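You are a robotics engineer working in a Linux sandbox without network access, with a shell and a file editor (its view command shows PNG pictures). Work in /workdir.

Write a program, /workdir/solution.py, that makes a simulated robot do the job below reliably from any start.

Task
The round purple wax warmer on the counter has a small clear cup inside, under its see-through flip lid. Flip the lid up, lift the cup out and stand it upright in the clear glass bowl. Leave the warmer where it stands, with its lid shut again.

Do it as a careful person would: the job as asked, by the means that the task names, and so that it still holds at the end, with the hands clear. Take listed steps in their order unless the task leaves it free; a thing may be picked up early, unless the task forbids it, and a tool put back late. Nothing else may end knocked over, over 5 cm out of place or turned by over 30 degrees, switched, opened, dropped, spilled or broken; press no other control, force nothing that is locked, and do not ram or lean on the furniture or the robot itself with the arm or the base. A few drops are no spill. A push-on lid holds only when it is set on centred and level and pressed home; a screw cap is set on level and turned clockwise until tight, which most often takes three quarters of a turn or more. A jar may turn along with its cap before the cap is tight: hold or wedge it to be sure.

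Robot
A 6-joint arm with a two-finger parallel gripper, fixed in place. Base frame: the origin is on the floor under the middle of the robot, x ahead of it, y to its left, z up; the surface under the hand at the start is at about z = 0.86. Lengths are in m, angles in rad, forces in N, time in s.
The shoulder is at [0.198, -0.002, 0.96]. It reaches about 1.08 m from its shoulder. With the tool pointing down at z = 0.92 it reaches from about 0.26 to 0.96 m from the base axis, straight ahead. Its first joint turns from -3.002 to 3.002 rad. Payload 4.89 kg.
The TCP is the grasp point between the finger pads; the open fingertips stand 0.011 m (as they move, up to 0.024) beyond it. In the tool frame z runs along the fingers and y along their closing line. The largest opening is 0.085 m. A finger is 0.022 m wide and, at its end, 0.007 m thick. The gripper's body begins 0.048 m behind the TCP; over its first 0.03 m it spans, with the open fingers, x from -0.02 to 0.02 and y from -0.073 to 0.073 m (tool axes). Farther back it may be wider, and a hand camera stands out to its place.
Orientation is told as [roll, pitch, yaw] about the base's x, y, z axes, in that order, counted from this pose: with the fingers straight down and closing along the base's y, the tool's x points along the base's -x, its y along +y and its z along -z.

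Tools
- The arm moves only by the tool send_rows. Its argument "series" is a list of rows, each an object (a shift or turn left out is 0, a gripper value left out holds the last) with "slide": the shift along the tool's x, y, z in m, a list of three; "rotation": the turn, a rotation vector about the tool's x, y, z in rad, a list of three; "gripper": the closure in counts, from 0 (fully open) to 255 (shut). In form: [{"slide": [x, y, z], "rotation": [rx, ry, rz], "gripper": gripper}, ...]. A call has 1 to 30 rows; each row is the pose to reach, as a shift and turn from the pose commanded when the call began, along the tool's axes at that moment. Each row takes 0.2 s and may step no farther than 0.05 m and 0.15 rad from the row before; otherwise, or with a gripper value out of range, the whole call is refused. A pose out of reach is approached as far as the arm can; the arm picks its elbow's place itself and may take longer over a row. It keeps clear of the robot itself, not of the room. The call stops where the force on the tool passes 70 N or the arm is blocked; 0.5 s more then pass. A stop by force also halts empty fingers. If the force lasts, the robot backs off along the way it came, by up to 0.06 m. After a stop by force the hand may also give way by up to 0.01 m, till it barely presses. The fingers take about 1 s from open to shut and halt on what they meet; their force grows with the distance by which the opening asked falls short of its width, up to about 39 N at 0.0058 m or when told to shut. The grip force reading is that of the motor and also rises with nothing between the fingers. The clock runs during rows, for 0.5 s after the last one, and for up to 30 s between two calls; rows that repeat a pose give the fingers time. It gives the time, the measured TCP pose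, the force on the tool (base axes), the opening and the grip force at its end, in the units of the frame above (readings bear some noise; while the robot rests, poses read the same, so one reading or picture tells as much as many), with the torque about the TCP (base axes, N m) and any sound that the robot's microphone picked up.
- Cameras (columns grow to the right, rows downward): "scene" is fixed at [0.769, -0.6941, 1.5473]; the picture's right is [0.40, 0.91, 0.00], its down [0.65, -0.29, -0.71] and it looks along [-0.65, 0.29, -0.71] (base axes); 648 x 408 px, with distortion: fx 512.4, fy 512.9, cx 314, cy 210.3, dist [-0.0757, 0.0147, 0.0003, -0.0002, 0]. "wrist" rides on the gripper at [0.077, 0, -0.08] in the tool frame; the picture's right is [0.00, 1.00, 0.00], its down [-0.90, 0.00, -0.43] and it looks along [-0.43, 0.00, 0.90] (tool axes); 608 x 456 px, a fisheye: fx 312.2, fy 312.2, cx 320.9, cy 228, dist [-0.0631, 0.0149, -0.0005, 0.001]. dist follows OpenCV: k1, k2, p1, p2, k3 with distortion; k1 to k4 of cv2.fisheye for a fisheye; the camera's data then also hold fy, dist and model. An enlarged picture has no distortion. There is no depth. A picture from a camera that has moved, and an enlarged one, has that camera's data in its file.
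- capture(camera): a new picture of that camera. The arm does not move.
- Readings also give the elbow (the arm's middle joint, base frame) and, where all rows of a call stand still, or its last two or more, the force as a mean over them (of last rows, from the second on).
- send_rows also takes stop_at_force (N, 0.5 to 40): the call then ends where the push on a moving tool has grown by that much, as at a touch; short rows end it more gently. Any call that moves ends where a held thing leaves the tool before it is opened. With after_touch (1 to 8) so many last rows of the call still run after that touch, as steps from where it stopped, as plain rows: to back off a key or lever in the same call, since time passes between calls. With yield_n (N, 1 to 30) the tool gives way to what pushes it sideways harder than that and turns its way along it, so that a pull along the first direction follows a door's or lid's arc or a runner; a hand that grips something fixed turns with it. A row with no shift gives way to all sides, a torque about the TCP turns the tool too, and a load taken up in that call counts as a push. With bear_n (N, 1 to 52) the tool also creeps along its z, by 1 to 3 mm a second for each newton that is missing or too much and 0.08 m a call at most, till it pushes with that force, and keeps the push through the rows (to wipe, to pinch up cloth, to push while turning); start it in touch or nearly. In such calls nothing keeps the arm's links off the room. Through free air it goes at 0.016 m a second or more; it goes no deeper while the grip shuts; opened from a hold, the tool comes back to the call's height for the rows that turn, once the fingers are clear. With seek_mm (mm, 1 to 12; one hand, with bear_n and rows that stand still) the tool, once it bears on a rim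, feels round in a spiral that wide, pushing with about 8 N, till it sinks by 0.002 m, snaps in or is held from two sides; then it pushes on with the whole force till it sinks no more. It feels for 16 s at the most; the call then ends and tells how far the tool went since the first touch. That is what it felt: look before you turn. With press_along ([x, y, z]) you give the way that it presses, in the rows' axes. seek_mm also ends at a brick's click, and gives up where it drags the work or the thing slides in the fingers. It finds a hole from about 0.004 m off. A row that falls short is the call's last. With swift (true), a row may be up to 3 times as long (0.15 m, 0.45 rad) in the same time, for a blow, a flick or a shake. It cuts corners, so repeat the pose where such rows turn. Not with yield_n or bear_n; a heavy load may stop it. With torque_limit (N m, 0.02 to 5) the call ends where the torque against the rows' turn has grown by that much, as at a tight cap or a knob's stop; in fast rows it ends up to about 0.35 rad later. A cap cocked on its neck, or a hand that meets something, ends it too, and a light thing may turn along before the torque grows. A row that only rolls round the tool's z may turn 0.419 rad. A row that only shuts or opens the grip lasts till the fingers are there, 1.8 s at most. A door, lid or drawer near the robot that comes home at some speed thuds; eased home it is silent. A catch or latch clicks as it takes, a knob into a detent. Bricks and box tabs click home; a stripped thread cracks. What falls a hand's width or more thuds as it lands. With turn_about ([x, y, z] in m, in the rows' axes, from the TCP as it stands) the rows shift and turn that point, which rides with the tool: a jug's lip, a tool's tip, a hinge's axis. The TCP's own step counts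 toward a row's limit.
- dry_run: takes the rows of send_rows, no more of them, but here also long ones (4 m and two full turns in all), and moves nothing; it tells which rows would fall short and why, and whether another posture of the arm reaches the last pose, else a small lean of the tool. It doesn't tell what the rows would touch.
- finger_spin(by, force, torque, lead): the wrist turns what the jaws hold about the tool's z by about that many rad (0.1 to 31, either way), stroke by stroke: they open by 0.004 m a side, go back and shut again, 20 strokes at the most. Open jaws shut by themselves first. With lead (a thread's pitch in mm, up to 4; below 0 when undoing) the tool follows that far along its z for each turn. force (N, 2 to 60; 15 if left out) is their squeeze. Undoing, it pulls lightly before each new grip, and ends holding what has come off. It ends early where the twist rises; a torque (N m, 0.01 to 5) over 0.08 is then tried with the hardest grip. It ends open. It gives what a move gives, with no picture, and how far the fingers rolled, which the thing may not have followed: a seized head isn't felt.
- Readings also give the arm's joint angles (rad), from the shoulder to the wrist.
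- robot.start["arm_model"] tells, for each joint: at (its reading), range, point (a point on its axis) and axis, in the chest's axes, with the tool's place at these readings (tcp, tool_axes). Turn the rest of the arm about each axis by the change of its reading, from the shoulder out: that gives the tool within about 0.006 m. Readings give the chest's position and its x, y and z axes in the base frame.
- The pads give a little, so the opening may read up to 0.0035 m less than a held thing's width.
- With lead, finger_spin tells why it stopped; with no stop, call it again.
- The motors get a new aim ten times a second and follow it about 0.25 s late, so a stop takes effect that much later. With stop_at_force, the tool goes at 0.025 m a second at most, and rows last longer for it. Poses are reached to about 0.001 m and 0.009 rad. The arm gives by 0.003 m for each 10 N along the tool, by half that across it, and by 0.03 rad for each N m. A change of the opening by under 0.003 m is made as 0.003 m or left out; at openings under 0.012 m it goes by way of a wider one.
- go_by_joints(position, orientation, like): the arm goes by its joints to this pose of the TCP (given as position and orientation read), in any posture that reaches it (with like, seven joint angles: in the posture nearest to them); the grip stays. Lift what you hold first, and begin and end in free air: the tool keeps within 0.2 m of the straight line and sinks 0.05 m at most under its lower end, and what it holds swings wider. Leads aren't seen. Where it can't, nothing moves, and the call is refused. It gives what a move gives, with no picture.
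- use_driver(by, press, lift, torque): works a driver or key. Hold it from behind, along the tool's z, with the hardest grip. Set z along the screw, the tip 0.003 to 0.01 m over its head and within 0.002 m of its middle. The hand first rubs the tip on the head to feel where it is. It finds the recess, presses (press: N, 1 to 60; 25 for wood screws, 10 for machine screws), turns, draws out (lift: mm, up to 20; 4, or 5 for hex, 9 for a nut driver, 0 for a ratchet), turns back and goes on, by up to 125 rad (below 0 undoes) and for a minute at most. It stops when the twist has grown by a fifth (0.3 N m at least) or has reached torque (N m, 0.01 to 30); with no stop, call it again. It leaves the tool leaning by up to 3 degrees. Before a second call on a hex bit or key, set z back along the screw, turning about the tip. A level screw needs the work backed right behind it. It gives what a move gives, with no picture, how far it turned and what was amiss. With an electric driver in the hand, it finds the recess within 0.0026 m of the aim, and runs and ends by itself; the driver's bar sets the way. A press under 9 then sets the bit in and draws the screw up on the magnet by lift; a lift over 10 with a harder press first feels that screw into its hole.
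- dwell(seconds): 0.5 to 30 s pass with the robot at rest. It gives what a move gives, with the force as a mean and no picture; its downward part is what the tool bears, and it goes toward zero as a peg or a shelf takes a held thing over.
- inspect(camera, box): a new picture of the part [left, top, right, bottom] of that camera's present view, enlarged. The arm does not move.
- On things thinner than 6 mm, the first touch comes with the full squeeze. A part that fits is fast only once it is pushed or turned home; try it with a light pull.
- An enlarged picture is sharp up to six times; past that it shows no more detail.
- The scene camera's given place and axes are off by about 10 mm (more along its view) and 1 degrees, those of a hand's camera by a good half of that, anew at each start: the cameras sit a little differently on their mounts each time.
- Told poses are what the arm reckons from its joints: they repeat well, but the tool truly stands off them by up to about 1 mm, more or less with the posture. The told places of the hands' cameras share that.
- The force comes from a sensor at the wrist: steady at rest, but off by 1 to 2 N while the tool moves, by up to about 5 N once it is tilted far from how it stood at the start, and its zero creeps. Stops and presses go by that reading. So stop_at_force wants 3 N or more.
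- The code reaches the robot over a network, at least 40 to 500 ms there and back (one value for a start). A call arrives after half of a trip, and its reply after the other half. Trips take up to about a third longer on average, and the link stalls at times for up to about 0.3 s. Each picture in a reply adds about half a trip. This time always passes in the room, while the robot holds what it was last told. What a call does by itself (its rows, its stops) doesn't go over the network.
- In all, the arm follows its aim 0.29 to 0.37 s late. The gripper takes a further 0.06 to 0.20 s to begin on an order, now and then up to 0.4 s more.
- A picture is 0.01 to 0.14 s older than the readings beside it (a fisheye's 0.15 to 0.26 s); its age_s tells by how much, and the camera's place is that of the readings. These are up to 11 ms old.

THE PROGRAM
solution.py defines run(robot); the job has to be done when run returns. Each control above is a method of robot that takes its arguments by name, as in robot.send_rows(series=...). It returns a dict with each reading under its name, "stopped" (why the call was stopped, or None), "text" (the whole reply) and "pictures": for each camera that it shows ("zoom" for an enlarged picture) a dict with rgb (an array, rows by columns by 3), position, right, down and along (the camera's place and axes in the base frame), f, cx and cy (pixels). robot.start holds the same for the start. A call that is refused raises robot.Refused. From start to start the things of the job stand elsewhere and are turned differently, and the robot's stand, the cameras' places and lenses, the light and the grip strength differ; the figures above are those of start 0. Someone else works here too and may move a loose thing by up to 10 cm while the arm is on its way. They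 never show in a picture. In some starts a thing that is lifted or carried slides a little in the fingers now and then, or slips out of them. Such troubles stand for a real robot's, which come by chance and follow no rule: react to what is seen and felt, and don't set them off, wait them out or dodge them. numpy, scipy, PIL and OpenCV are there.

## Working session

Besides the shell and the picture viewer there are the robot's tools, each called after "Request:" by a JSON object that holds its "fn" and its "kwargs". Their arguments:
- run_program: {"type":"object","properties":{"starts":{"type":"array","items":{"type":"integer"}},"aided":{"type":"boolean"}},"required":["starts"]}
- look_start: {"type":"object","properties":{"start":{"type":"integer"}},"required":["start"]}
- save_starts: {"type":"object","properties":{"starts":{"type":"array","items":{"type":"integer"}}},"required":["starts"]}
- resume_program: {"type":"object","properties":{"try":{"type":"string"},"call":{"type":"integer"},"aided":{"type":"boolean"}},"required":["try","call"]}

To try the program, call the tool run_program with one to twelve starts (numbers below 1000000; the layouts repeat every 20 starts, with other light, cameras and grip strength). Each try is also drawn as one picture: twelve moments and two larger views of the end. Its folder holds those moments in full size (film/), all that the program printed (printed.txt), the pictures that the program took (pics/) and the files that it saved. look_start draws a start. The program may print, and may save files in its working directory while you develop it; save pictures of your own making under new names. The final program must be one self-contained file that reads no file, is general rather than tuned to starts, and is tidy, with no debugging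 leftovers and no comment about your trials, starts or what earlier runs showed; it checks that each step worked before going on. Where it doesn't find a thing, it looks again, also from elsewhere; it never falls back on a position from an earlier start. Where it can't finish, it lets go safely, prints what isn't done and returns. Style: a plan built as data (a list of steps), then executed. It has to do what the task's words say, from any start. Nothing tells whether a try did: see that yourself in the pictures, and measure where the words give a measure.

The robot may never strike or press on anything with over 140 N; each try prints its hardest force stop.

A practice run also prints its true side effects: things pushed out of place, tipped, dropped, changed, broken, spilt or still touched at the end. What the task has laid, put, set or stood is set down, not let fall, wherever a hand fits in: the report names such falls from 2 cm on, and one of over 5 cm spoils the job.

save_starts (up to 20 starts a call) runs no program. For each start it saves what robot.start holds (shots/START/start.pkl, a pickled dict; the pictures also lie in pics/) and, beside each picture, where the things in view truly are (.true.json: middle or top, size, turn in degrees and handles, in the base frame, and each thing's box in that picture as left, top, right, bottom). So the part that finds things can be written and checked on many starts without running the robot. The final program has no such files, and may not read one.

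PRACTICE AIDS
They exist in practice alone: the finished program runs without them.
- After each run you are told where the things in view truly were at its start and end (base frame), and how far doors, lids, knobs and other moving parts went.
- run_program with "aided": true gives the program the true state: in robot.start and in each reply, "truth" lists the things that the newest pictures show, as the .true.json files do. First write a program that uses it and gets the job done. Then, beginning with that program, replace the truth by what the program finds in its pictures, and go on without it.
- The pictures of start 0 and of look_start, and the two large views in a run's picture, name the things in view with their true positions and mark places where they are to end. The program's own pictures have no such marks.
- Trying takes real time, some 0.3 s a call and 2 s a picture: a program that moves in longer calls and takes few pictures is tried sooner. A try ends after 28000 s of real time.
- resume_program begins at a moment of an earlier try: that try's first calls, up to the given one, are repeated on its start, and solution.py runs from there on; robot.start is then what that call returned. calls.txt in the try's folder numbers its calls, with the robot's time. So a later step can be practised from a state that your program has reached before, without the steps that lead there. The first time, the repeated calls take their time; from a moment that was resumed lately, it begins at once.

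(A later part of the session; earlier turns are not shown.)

View /workdir/m_scene0.png

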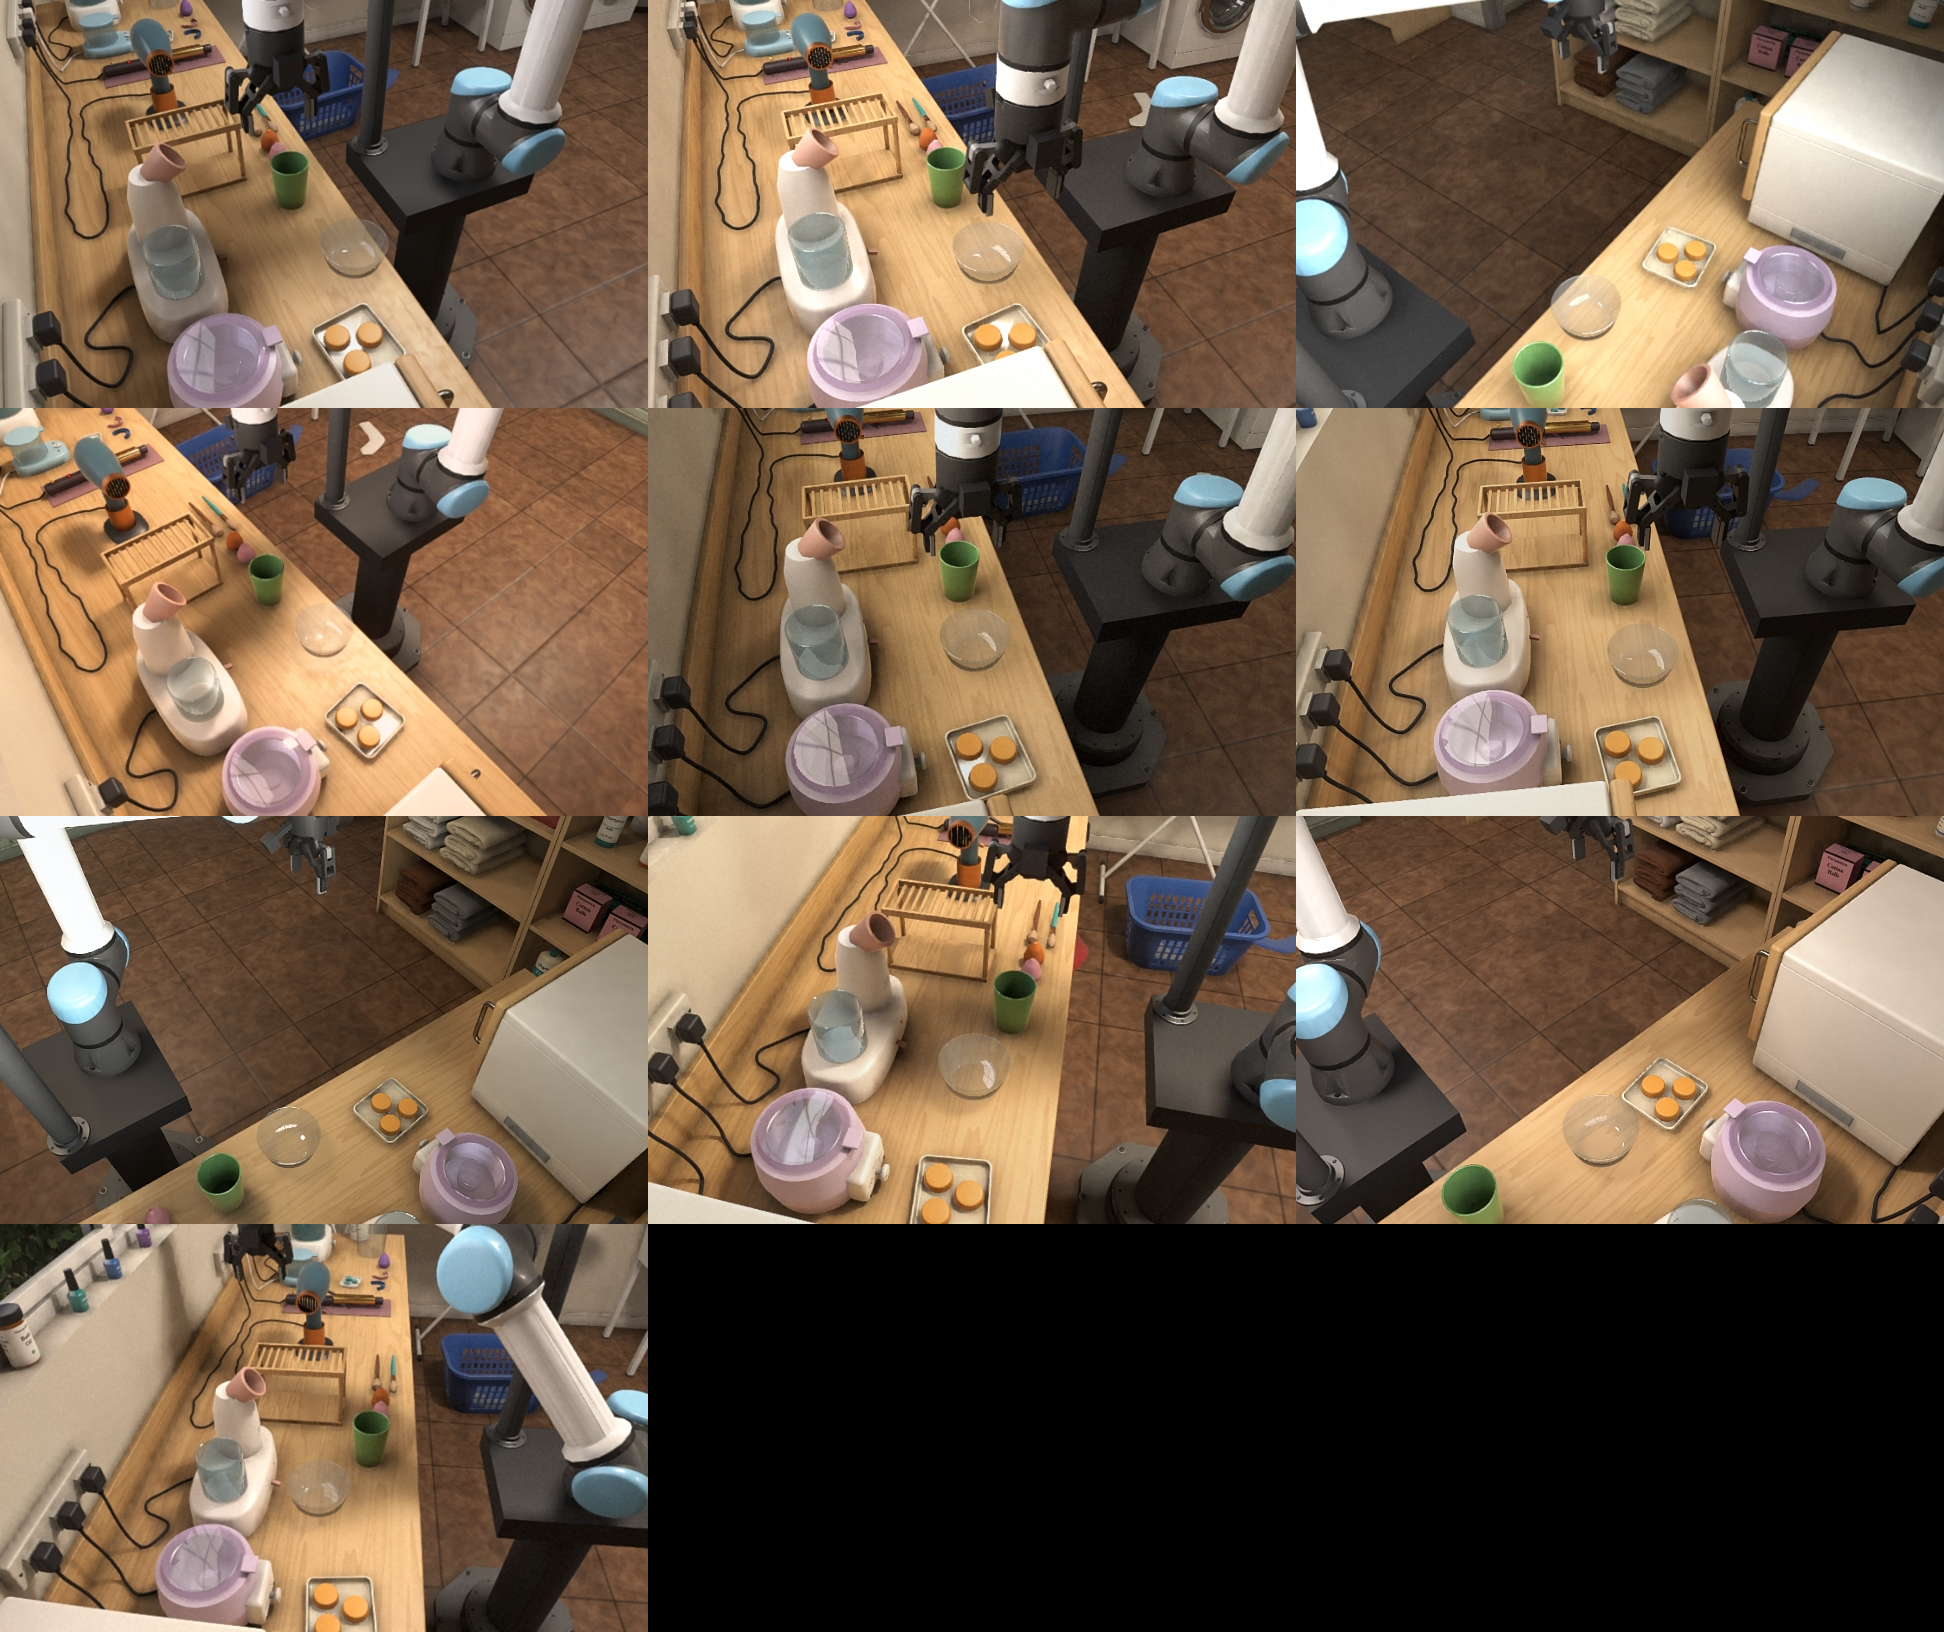

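View /workdir/m_scene1.png

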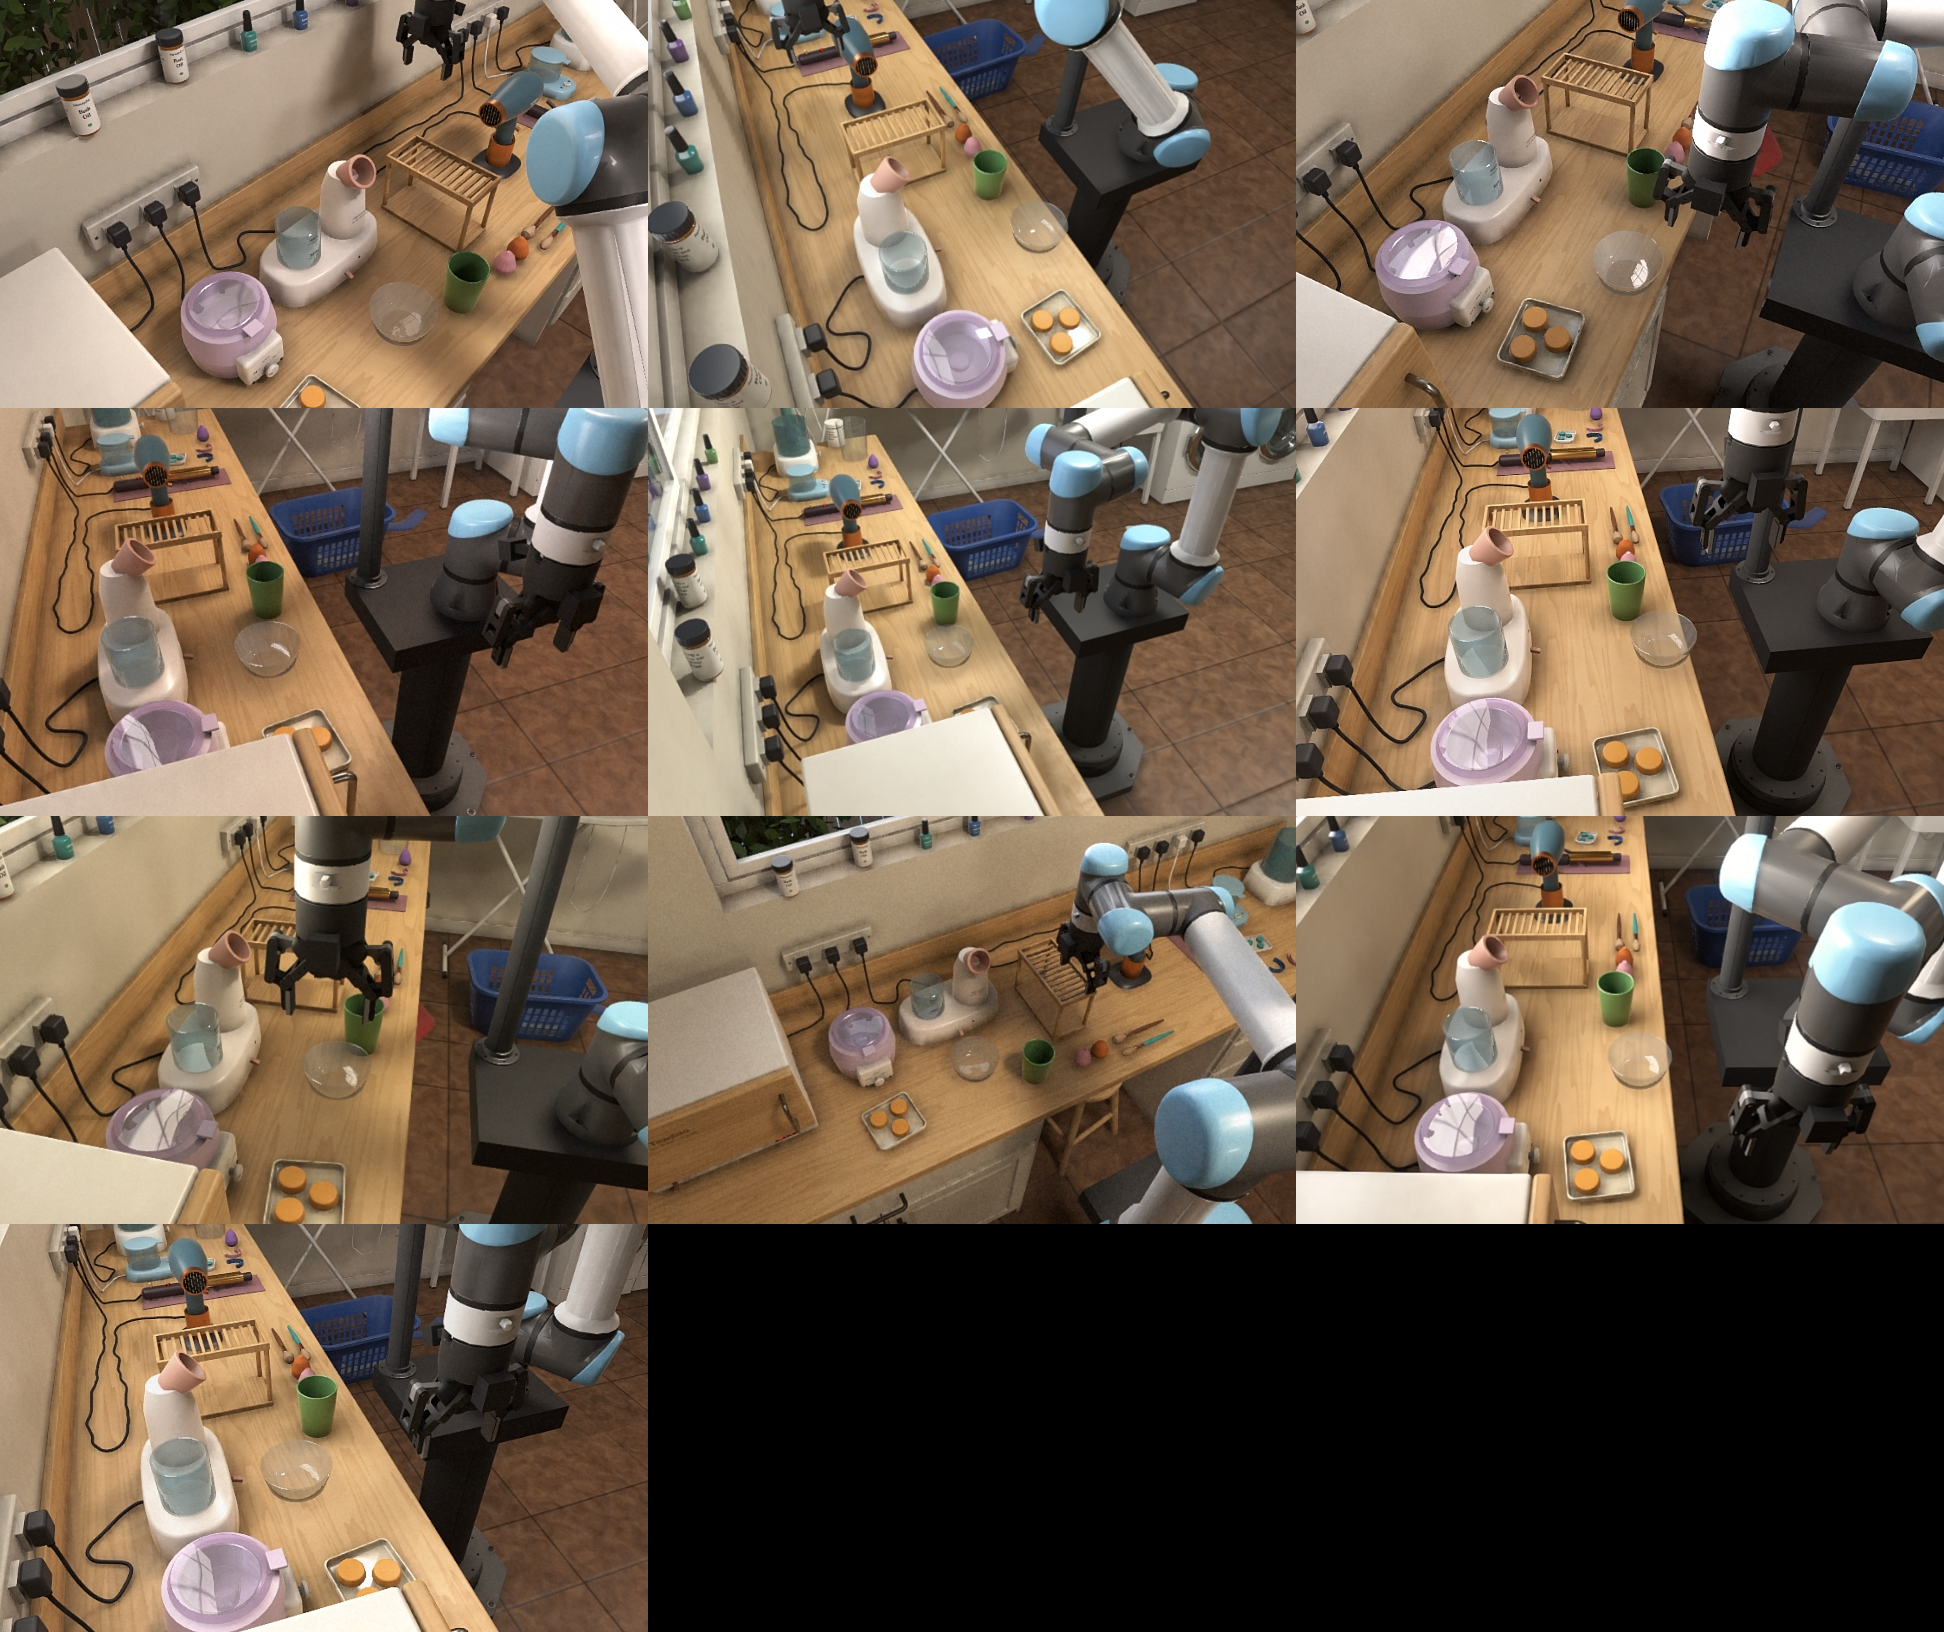

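View /workdir/m_wrist1.png

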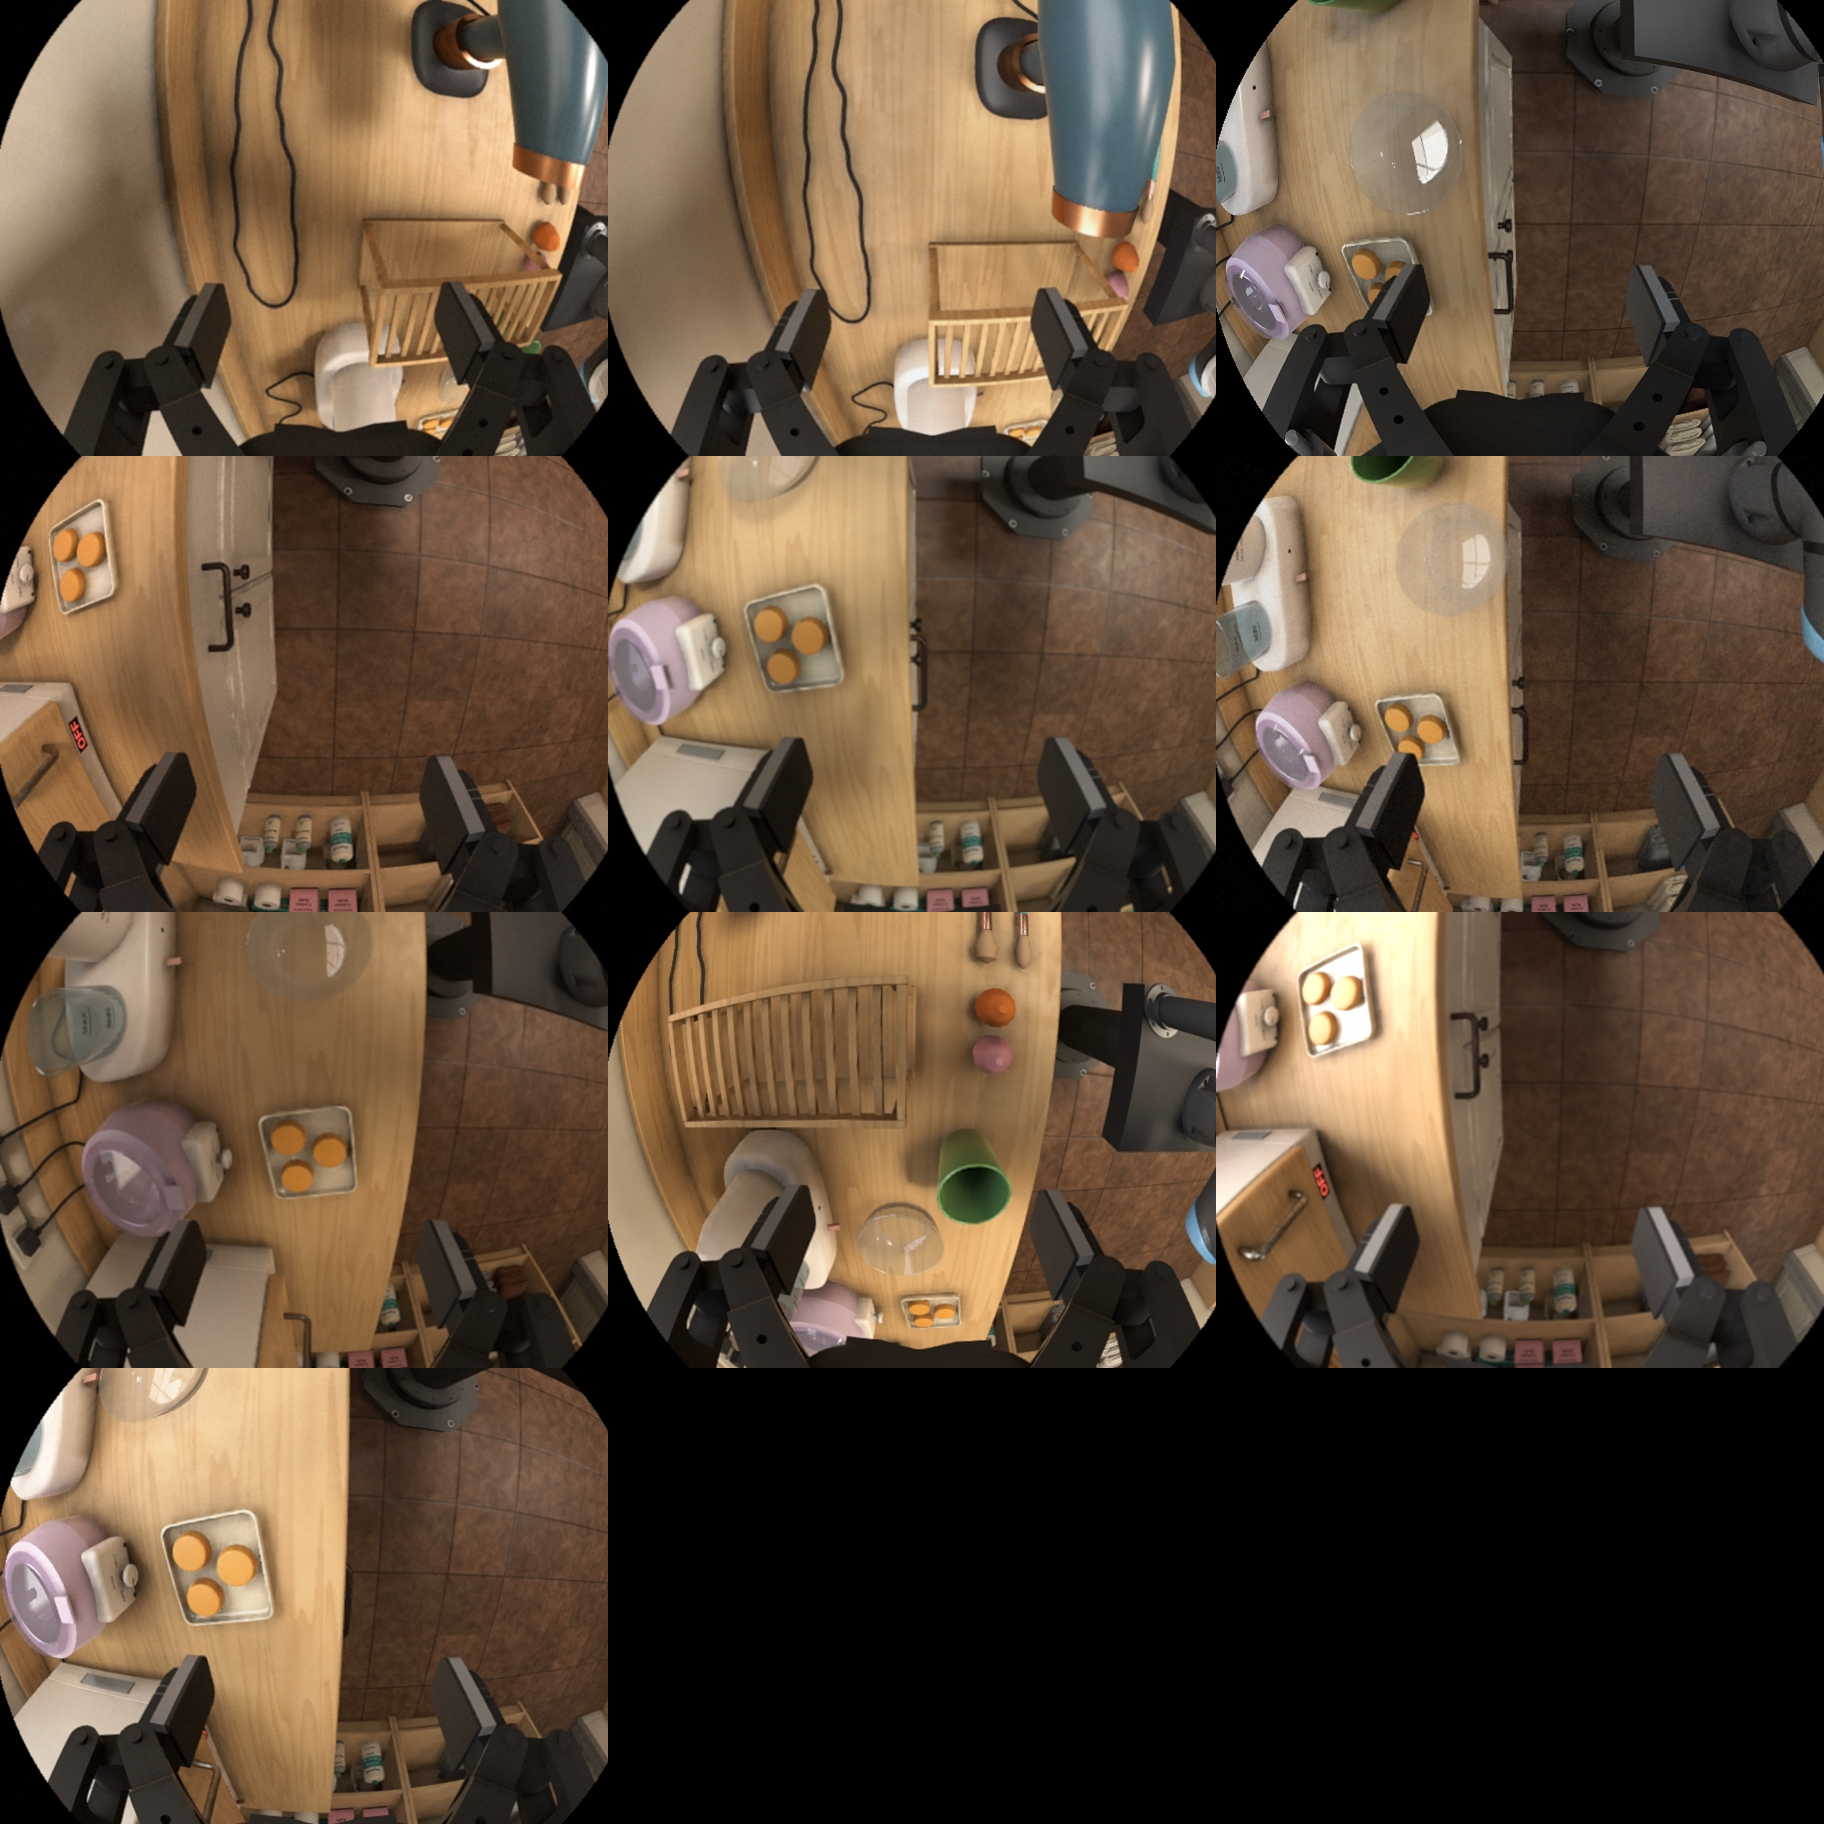

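```bash
cd /workdir; cat > base.py <<'E'
import numpy as np, cv2, pickle
from scipy.spatial.transform import Rotation as Rot
DOWN=np.diag([-1.,1.,-1.])
def rot_of(o): return Rot.from_euler('xyz',o).as_matrix()@DOWN
def tool(yaw,lean=0.0):
    """yaw about base z; lean about the tool's y"""
    return Rot.from_euler('z',yaw).as_matrix()@DOWN@Rot.from_euler('y',lean).as_matrix()
class Arm:
    def __init__(s,robot):
        s.r=robot; s.last=robot.start; s.sync()
    def sync(s):
        s.p=np.array(s.last['position'],float); s.R=rot_of(s.last['orientation'])
    def path(s,poses,grip=None,step=0.04,turn=0.12,**kw):
        out=[];p,R=s.p,s.R
        for q,Q in poses:
            q=np.array(q,float); Q=R if Q is None else Q
            rv=Rot.from_matrix(R.T@Q).as_rotvec()
            n=max(1,int(np.ceil(max(np.linalg.norm(q-p)/step,np.linalg.norm(rv)/turn))))
            for k in range(1,n+1): out.append((p+(q-p)*k/n,R@Rot.from_rotvec(rv*k/n).as_matrix()))
            p,R=q,Q
        for i in range(0,len(out),30):
            ch=out[i:i+30]
            rows=[dict(slide=(s.R.T@(q-s.p)).tolist(),rotation=Rot.from_matrix(s.R.T@Q).as_rotvec().tolist()) for q,Q in ch]
            if grip is not None: rows[0]['gripper']=int(grip)
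            s.last=s.r.send_rows(series=rows,**kw)
            if s.last['stopped']:
                s.sync(); break
            s.p,s.R=ch[-1]
        return s.last
    def go(s,p,R=None,**kw): return s.path([(p,R)],**kw)
    def grip(s,g):
        s.last=s.r.send_rows(series=[dict(gripper=int(g))]); return s.last
def truth(r,name):
    for t in r.get('truth',[]):
        if t['name']==name: return t
E
cat > e1.py <<'E'
def run(robot):
    a=Arm(robot)
    print(robot.start.keys())
    W=np.array([0.42,-0.67,0.965])
    Y=-np.pi/2
    r=a.go([a.p[0],a.p[1],1.2]); print(r['text']); print(r.keys(), r['pictures'].keys())
    r=a.go([0.42,-0.62,1.15],tool(Y)); print(r['text'])
    r=robot.capture(camera='wrist'); print(r['text'])
    r=a.go([0.42,-0.70,1.04],tool(Y)); print(r['text'])
    r=robot.capture(camera='wrist')
    r=robot.inspect(camera='wrist',box=[200,60,440,240]); print(r['text'], {k:v for k,v in r['pictures']['zoom'].items() if k!='rgb'})
    r=a.go([0.42,-0.55,1.04],tool(Y))
    r=a.go([0.42,-0.55,0.97],tool(Y,-0.7)); print(r['text'])
    r=robot.capture(camera='wrist')
    r=robot.inspect(camera='wrist',box=[200,140,440,320])
    r=a.go([0.42,-0.55,1.06],tool(Y))
    r=a.go([0.36,-0.56,1.0],tool(0,-0.5)); print(r['text'])
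    r=robot.capture(camera='wrist')
    r=robot.inspect(camera='wrist',box=[120,120,360,300])
    r=robot.inspect(camera='scene',box=[160,290,320,408])
E
cat base.py e1.py > solution.py; python3 -c "
exec(open('base.py').read())
print(tool(-np.pi/2,-0.7).round(2)); print(tool(0,-0.5).round(2))"
```

```text
[[-0.    1.    0.  ]
 [ 0.76  0.   -0.64]
 [-0.64  0.   -0.76]]
[[-0.88  0.    0.48]
 [ 0.    1.    0.  ]
 [-0.48  0.   -0.88]]
```

Request:
{"fn": "run_program", "kwargs": {"starts": [0], "aided": true}}

```text
start 0: the program ran to its end; ended at 16 s after 15 calls; force stops 0; side effects: none; picture: runs/003_start0/film.png
truly, at the start (base frame, m): dose cup middle [0.42, -0.67, 0.934], turned 0.0 degrees; glass blending bowl middle [0.27, -0.4, 0.885], turned -169.0 degrees; wax warmer lid middle [0.42, -0.669, 0.973], turned to -0.0 degrees (shut 0.0, open 105.0); tumbler middle [0.08, -0.44, 0.908], turned 180.0 degrees; facial steamer switch middle [0.19, -0.611, 0.886], turned to -0.0 degrees (shut 0.0, open 44.0); facial steamer middle [0.185, -0.69, 0.977], turned -180.0 degrees; wax puck middle [0.403, -0.495, 0.871], turned -173.0 degrees; wax warmer dial middle [0.42, -0.569, 0.888], turned to 0.0 degrees (shut 0.0, open 140.0); makeup sponge middle [-0.04, -0.42, 0.882]; wax puck middle [0.419, -0.448, 0.871], turned -173.0 degrees; brush drying rack middle [-0.06, -0.6, 0.932], turned 180.0 degrees; wax puck dish middle [0.425, -0.47, 0.867], turned -173.0 degrees; wax warmer middle [0.42, -0.664, 0.912], turned -180.0 degrees; wax puck middle [0.454, -0.487, 0.871], turned -173.0 degrees; makeup sponge middle [-0.09, -0.42, 0.882]; facial steamer plug middle [0.34, -0.861, 1.03], turned -180.0 degrees
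truly, at the end (base frame, m): dose cup middle [0.42, -0.67, 0.934], turned 0.0 degrees; glass blending bowl middle [0.27, -0.4, 0.885], turned -169.0 degrees; wax warmer lid middle [0.42, -0.669, 0.973], turned to -0.0 degrees (shut 0.0, open 105.0); wax warmer dial middle [0.42, -0.569, 0.888], turned to 0.0 degrees (shut 0.0, open 140.0); wax puck middle [0.403, -0.495, 0.871], turned -173.0 degrees; wax warmer middle [0.42, -0.664, 0.912], turned -180.0 degrees; wax puck dish middle [0.425, -0.47, 0.867], turned -173.0 degrees; wax puck middle [0.454, -0.487, 0.871], turned -173.0 degrees; wax puck middle [0.419, -0.448, 0.871], turned -173.0 degrees; facial steamer middle [0.185, -0.69, 0.977], turned -180.0 degrees; wax warmer cord middle [0.413, -0.822, 0.906]; facial steamer cord middle [0.281, -0.824, 0.887]; facial steamer plug middle [0.34, -0.861, 1.03], turned -180.0 degrees; wax warmer plug middle [0.41, -0.861, 1.03], turned -180.0 degrees; tumbler middle [0.08, -0.44, 0.908], turned 180.0 degrees; towel warmer plug middle [0.48, -0.861, 1.03], turned -180.0 degrees
truly, parts that move: wax warmer lid turns from 0 (shut) to 105 (open) degrees: -0 at the start, -0 to -0 on the way, -0 at the end; facial steamer switch turns from 0 (shut) to 44 (open) degrees: -0 at the start, -0 to -0 on the way, -0 at the end; wax warmer dial turns from 0 (shut) to 140 (open) degrees: 0 at the start, 0 to 0 on the way, 0 at the end
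583, 0.002, 0.0, 1.424, 1.429, 1.571, -1.583]
elbow: [0.067, -0.001, 1.385]
joints allow a turn about the tool's z of: [4.538, -1.396]
chest position: [-0.0, -0.0, 0.96]
chest axes: [[1.0, 0.0, 0.0], [0.0, 1.0, 0.0], [0.0, 0.0, 1.0]]
dict_keys(['stopped', 'text', 'clock', 'position', 'orientation', 'force', 'wrist_torque', 'opening', 'finger_force', 'joint angles', 'elbow', "joints allow a turn about the tool's z of", 'chest position', 'chest axes', 'truth', 'pictures']) dict_keys([])
clock: 4.6
position: [0.4197, -0.6195, 1.1499]
orientation: [0.002, 0.002, -1.569]
force: [-0.2, 0.1, -0.9]
wrist_torque: [-0.02, -0.03, 0.03]
opening: 0.0852
finger_force: 0.2
joint angles: [-1.234, 0.538, 0.0, 0.86, 1.398, 1.567, 0.335]
elbow: [0.139, -0.203, 1.3249]
joints allow a turn about the tool's z of: [2.618, -3.316]
chest position: [-0.0, -0.0, 0.96]
chest axes: [[1.0, 0.0, 0.0], [0.0, 1.0, 0.0], [0.0, 0.0, 1.0]]
taken
clock: 6.2
position: [0.4198, -0.6998, 1.0399]
orientation: [0.002, 0.003, -1.569]
force: [0.3, 0.2, -0.5]
wrist_torque: [-0.02, 0.04, 0.02]
opening: 0.0852
finger_force: 0.0
joint angles: [-1.267, 0.731, 0.0, 0.824, 1.553, 1.569, 0.302]
elbow: [0.1512, -0.269, 1.2761]
joints allow a turn about the tool's z of: [2.618, -3.316]
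chest position: [-0.0, -0.0, 0.96]
chest axes: [[1.0, 0.0, 0.0], [0.0, 1.0, 0.0], [0.0, 0.0, 1.0]]
2.08 times; it has an f, cx and cy of its own {'position': array([ 0.4207, -0.6223,  1.1183]), 'right': array([ 1.e+00, -7.e-04,  5.e-04]), 'down': array([-8.000e-04, -9.048e-01,  4.260e-01]), 'along': array([ 1.000e-04, -4.260e-01, -9.048e-01]), 'f': 648.3, 'cx': 306.5, 'cy': 503.6, 'age_s': 0.209}
clock: 9.9
position: [0.4191, -0.55, 0.9701]
orientation: [-0.003, -0.7, -1.567]
force: [0.9, -1.4, 0.9]
wrist_torque: [0.28, 0.09, -0.05]
opening: 0.0852
finger_force: 0.1
joint angles: [-1.086, 0.351, 0.0, 1.958, 2.95, 1.876, 0.38]
elbow: [0.1338, -0.126, 1.3591]
joints allow a turn about the tool's z of: [2.618, -3.316]
chest position: [-0.0, -0.0, 0.96]
chest axes: [[1.0, 0.0, 0.0], [0.0, 1.0, 0.0], [0.0, 0.0, 1.0]]
clock: 15.4
position: [0.3599, -0.5601, 1.0]
orientation: [0.001, -0.506, 0.0]
force: [0.3, -0.2, 0.3]
wrist_torque: [0.06, -0.02, 0.04]
opening: 0.0852
finger_force: 0.0
joint angles: [-1.485, 0.279, 0.0, 1.716, 2.042, 1.068, -1.473]
elbow: [0.077, -0.116, 1.369]
joints allow a turn about the tool's z of: [4.538, -1.571]
chest position: [-0.0, -0.0, 0.96]
chest axes: [[1.0, 0.0, 0.0], [0.0, 1.0, 0.0], [0.0, 0.0, 1.0]]
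```

```bash
cd /workdir; ls -R runs/003_start0; cat runs/003_start0/calls.txt; cat > mont.py <<'E'
import sys,cv2,numpy as np
out=sys.argv[1]; cols=int(sys.argv[2]); fs=sys.argv[3:]
ims=[cv2.imread(f) for f in fs]
h=max(i.shape[0] for i in ims); w=max(i.shape[1] for i in ims)
rows=(len(ims)+cols-1)//cols
M=np.zeros((rows*h,cols*w,3),np.uint8)
for k,(i,f) in enumerate(zip(ims,fs)):
    cv2.putText(i,f[-34:],(4,12),0,0.42,(0,255,0),1)
    M[k//cols*h:k//cols*h+i.shape[0],k%cols*w:k%cols*w+i.shape[1]]=i
cv2.imwrite(out,M)
E
python3 mont.py m.png 3 $(ls runs/003_start0/pics/*.png | tail -n 8)
```

```text
runs/003_start0:
calls.txt
film
film.png
pics
printed.txt
solution.py

runs/003_start0/film:
00_0s.png
01_0s.png
02_6s.png
03_6s.png
04_6s.png
05_6s.png
06_12s.png
07_12s.png
08_12s.png
09_12s.png
10_16s.png
11_16s.png

runs/003_start0/pics:
000_scene.json
000_scene.png
000_wrist.json
000_wrist.png
003_wrist.json
003_wrist.png
006_wrist.json
006_wrist.png
007_zoom.json
007_zoom.png
010_wrist.json
010_wrist.png
011_zoom.json
011_zoom.png
015_wrist.json
015_wrist.png
016_zoom.json
016_zoom.png
017_zoom.json
017_zoom.png
1 1.1 s send_rows
2 4.6 s send_rows
3 4.7 s capture
4 6.2 s send_rows
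5 6.2 s capture
6 6.4 s inspect
7 8.0 s send_rows
8 9.9 s send_rows
9 9.9 s capture
10 10.1 s inspect
11 12.0 s send_rows
12 15.4 s send_rows
13 15.5 s capture
14 15.6 s inspect
15 15.7 s inspect
```

View /workdir/m.png

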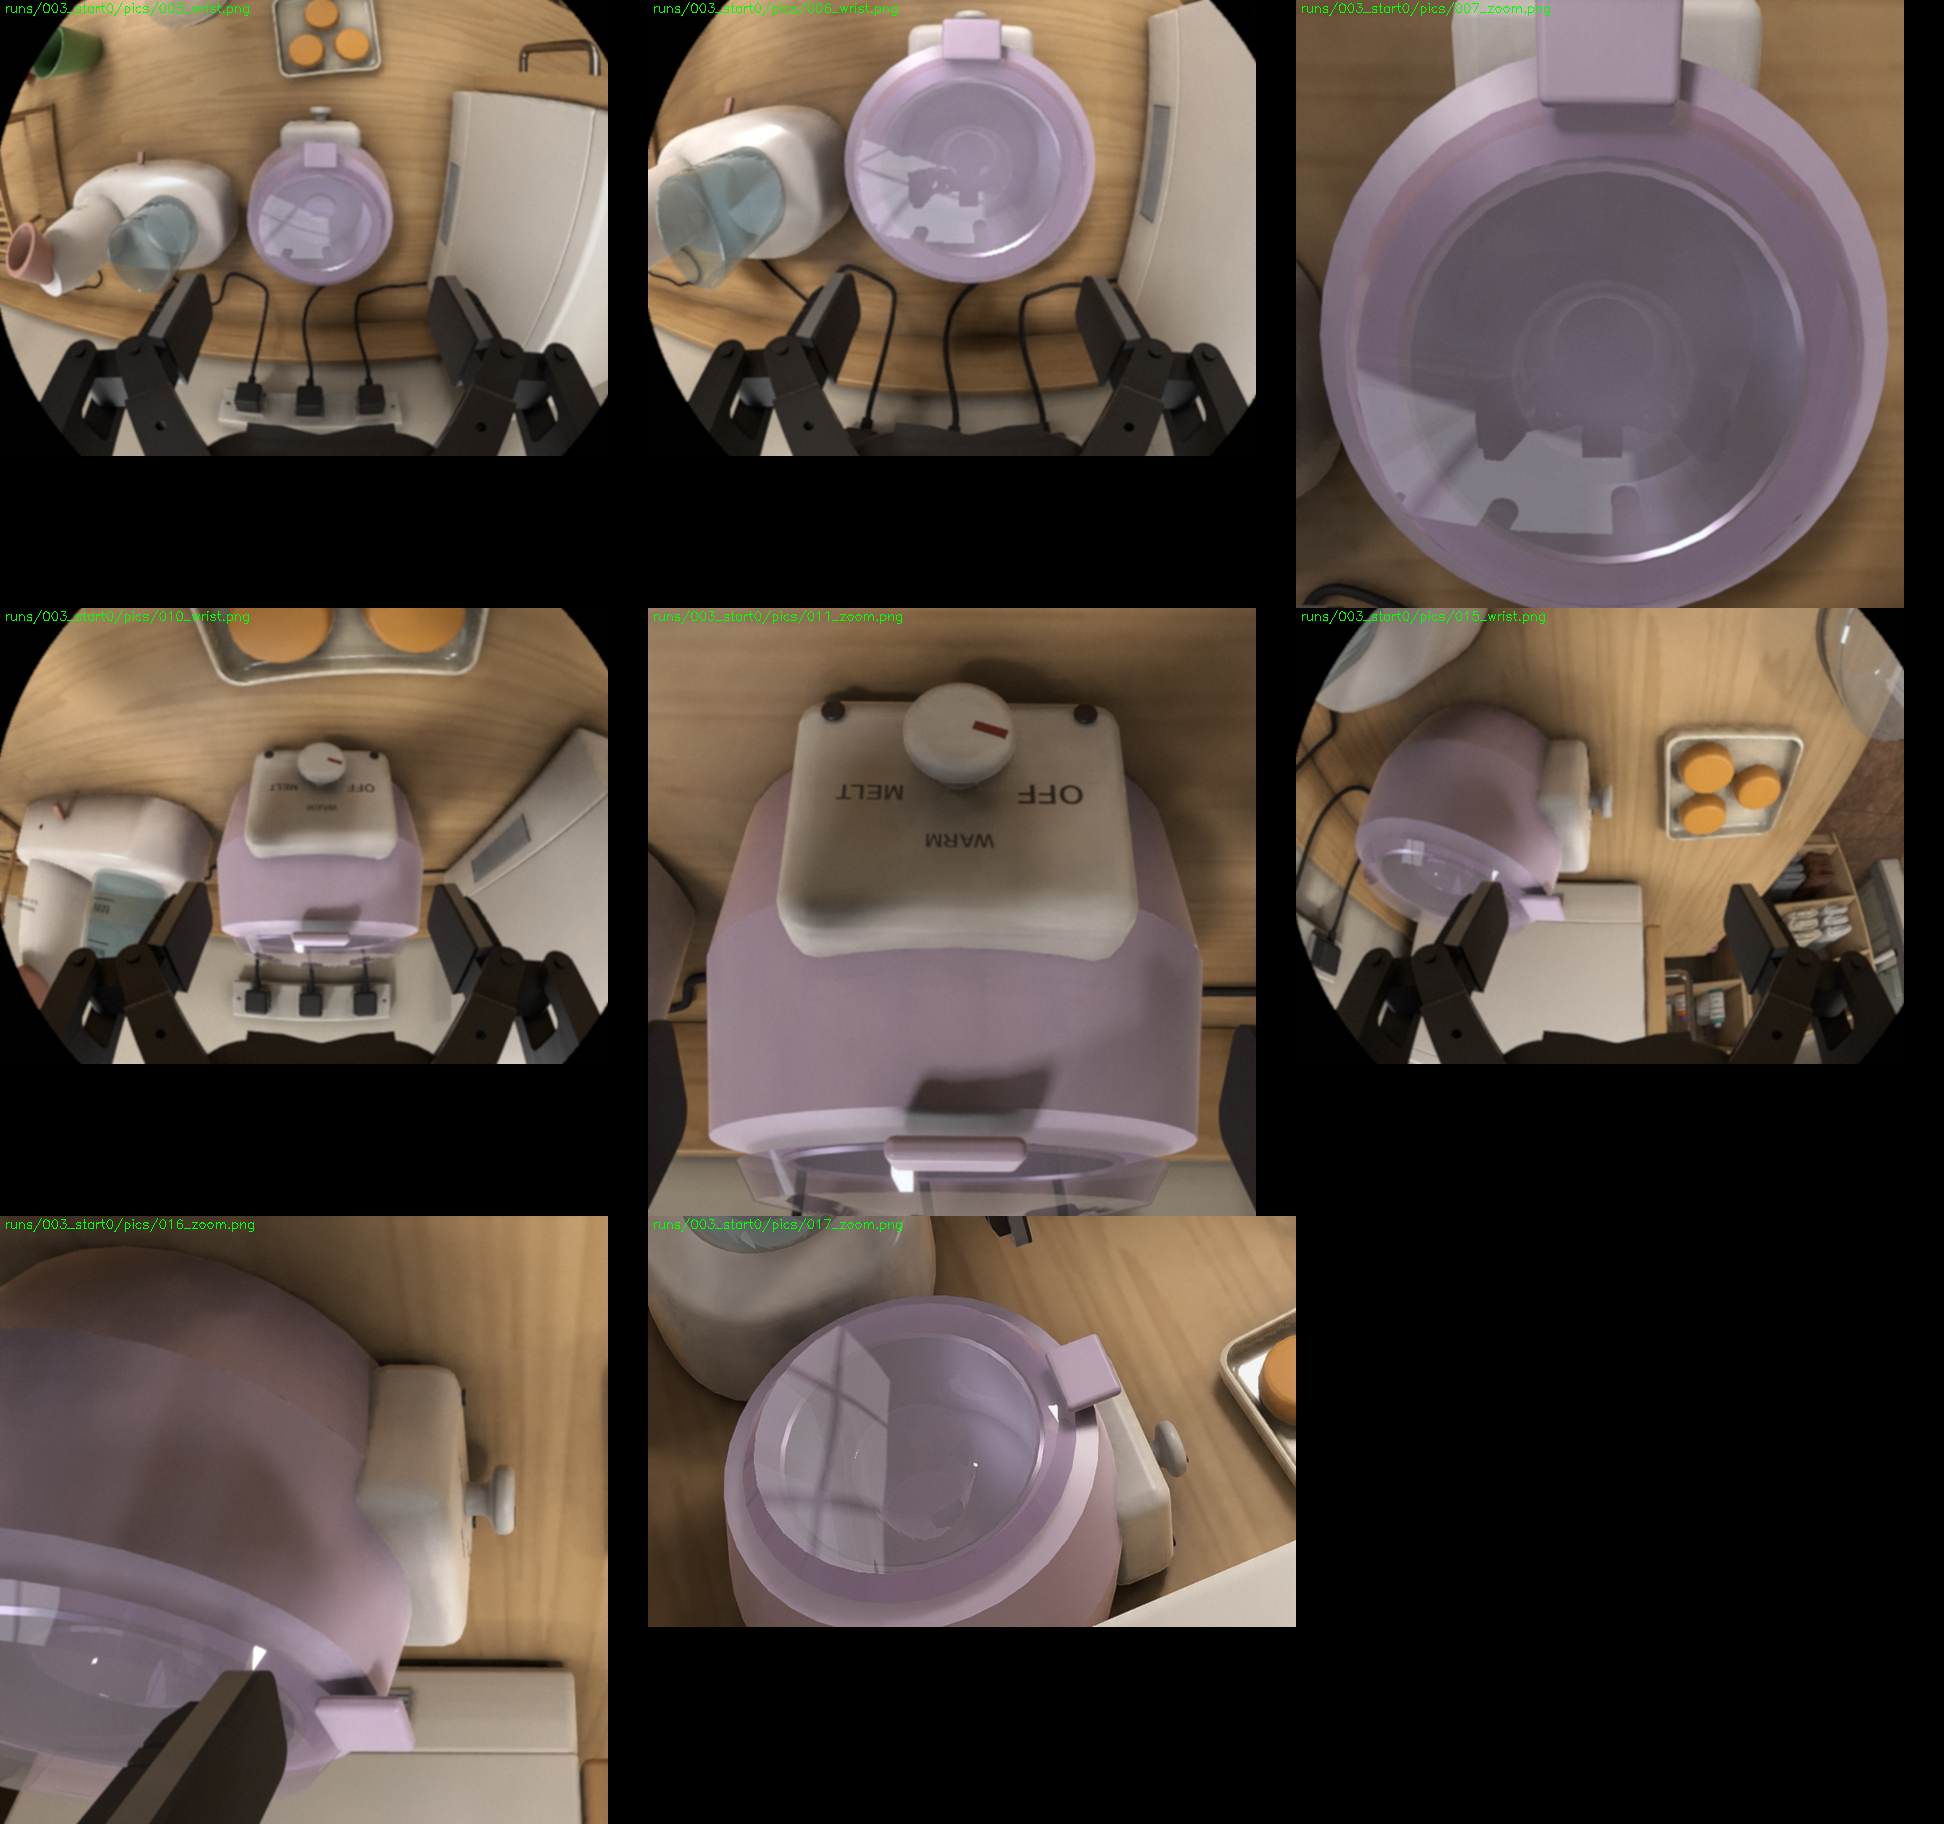

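```bash
cd /workdir; cat > cam.py <<'E'
import numpy as np, cv2, json
def load(f):
    p=json.load(open(f.replace('.png','.json')))
    for k in ('position','right','down','along'): p[k]=np.array(p[k],float)
    p['rgb']=cv2.imread(f)[:,:,::-1].copy(); return p
def project(p,X):
    d=np.asarray(X,float)-p['position']
    x,y,z=d@p['right'],d@p['down'],d@p['along']
    m=p.get('model')
    if m=='fisheye':
        r=np.hypot(x,y)+1e-12; t=np.arctan2(r,z); k=p['dist']; t2=t*t
        s=t*(1+t2*(k[0]+t2*(k[1]+t2*(k[2]+t2*k[3]))))/r
        a,b=x*s,y*s
    else:
        a,b=x/z,y/z
        if m:
            k1,k2,p1,p2,k3=p['dist']; r2=a*a+b*b; s=1+r2*(k1+r2*(k2+r2*k3))
            a,b=a*s+2*p1*a*b+p2*(r2+2*a*a),b*s+p1*(r2+2*b*b)+2*p2*a*b
    return np.stack([p['cx']+p['f']*a,p['cy']+p.get('fy',p['f'])*b],-1)
def plan(p,c,half,res,z):
    n=int(round(2*half/res))+1; g=np.linspace(-half,half,n)
    X=np.stack(np.broadcast_arrays(c[0]+g[None,:],c[1]-g[:,None],z),-1)
    uv=project(p,X).astype(np.float32)
    return cv2.remap(p['rgb'],uv[...,0],uv[...,1],cv2.INTER_CUBIC)
E
python3 - <<'E'
from cam import *
d='runs/003_start0/pics/'
ims=[]
for f,z in (('003_wrist',0.973),('006_wrist',0.973),('006_wrist',0.957)):
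    im=plan(load(d+f+'.png'),(0.42,-0.67),0.1,0.0003125,z)
    for k in range(0,641,32):
        cv2.line(im,(k,0),(k,8),(255,255,0));cv2.line(im,(0,k),(8,k),(255,255,0))
        cv2.line(im,(k,317),(k,323),(255,255,0));cv2.line(im,(317,k),(323,k),(255,255,0))
    ims.append(im)
cv2.imwrite('m.png',np.hstack(ims)[:,:,::-1])
# triangulate the tab's corners
def ray(p,u,v):
    r=p['right']*(u-p['cx'])/p['f']+p['down']*(v-p['cy'])/p['f']+p['along']; return r/np.linalg.norm(r)
p=load(d+'011_zoom.png')
for u,v in((237,529),(378,529),(237,548),(378,548),(250,563),(370,563)):
    r=ray(p,u,v); print([ (p['position']+r*(y-p['position'][1])/r[1]).round(4) for y in(-0.584,-0.608)])
p=load(d+'016_zoom.png')
for u,v in((316,487),(401,487),(413,535),(336,535),(320,481),(398,481)):
    r=ray(p,u,v); print([ (p['position']+r*(x-p['position'][0])/r[0]).round(4) for x in(0.405,0.435)])
E
```

```text
[array([ 0.4067, -0.584 ,  0.9634]), array([ 0.4045, -0.608 ,  0.9606])]
[array([ 0.4341, -0.584 ,  0.9633]), array([ 0.4364, -0.608 ,  0.9605])]
[array([ 0.4069, -0.584 ,  0.9669]), array([ 0.4047, -0.608 ,  0.9647])]
[array([ 0.434 , -0.584 ,  0.9668]), array([ 0.4363, -0.608 ,  0.9645])]
[array([ 0.4095, -0.584 ,  0.9696]), array([ 0.4077, -0.608 ,  0.9678])]
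[array([ 0.4324, -0.584 ,  0.9695]), array([ 0.4344, -0.608 ,  0.9677])]
[array([ 0.405 , -0.6123,  0.9647]), array([ 0.435 , -0.6229,  0.9514])]
[array([ 0.405 , -0.5908,  0.9648]), array([ 0.435 , -0.597 ,  0.9515])]
[array([ 0.405 , -0.5865,  0.9772]), array([ 0.435 , -0.5919,  0.9665])]
[array([ 0.405 , -0.6051,  0.9772]), array([ 0.435 , -0.6143,  0.9664])]
[array([ 0.405 , -0.6116,  0.9631]), array([ 0.435 , -0.622 ,  0.9495])]
[array([ 0.405 , -0.5917,  0.9632]), array([ 0.435 , -0.5981,  0.9496])]
```

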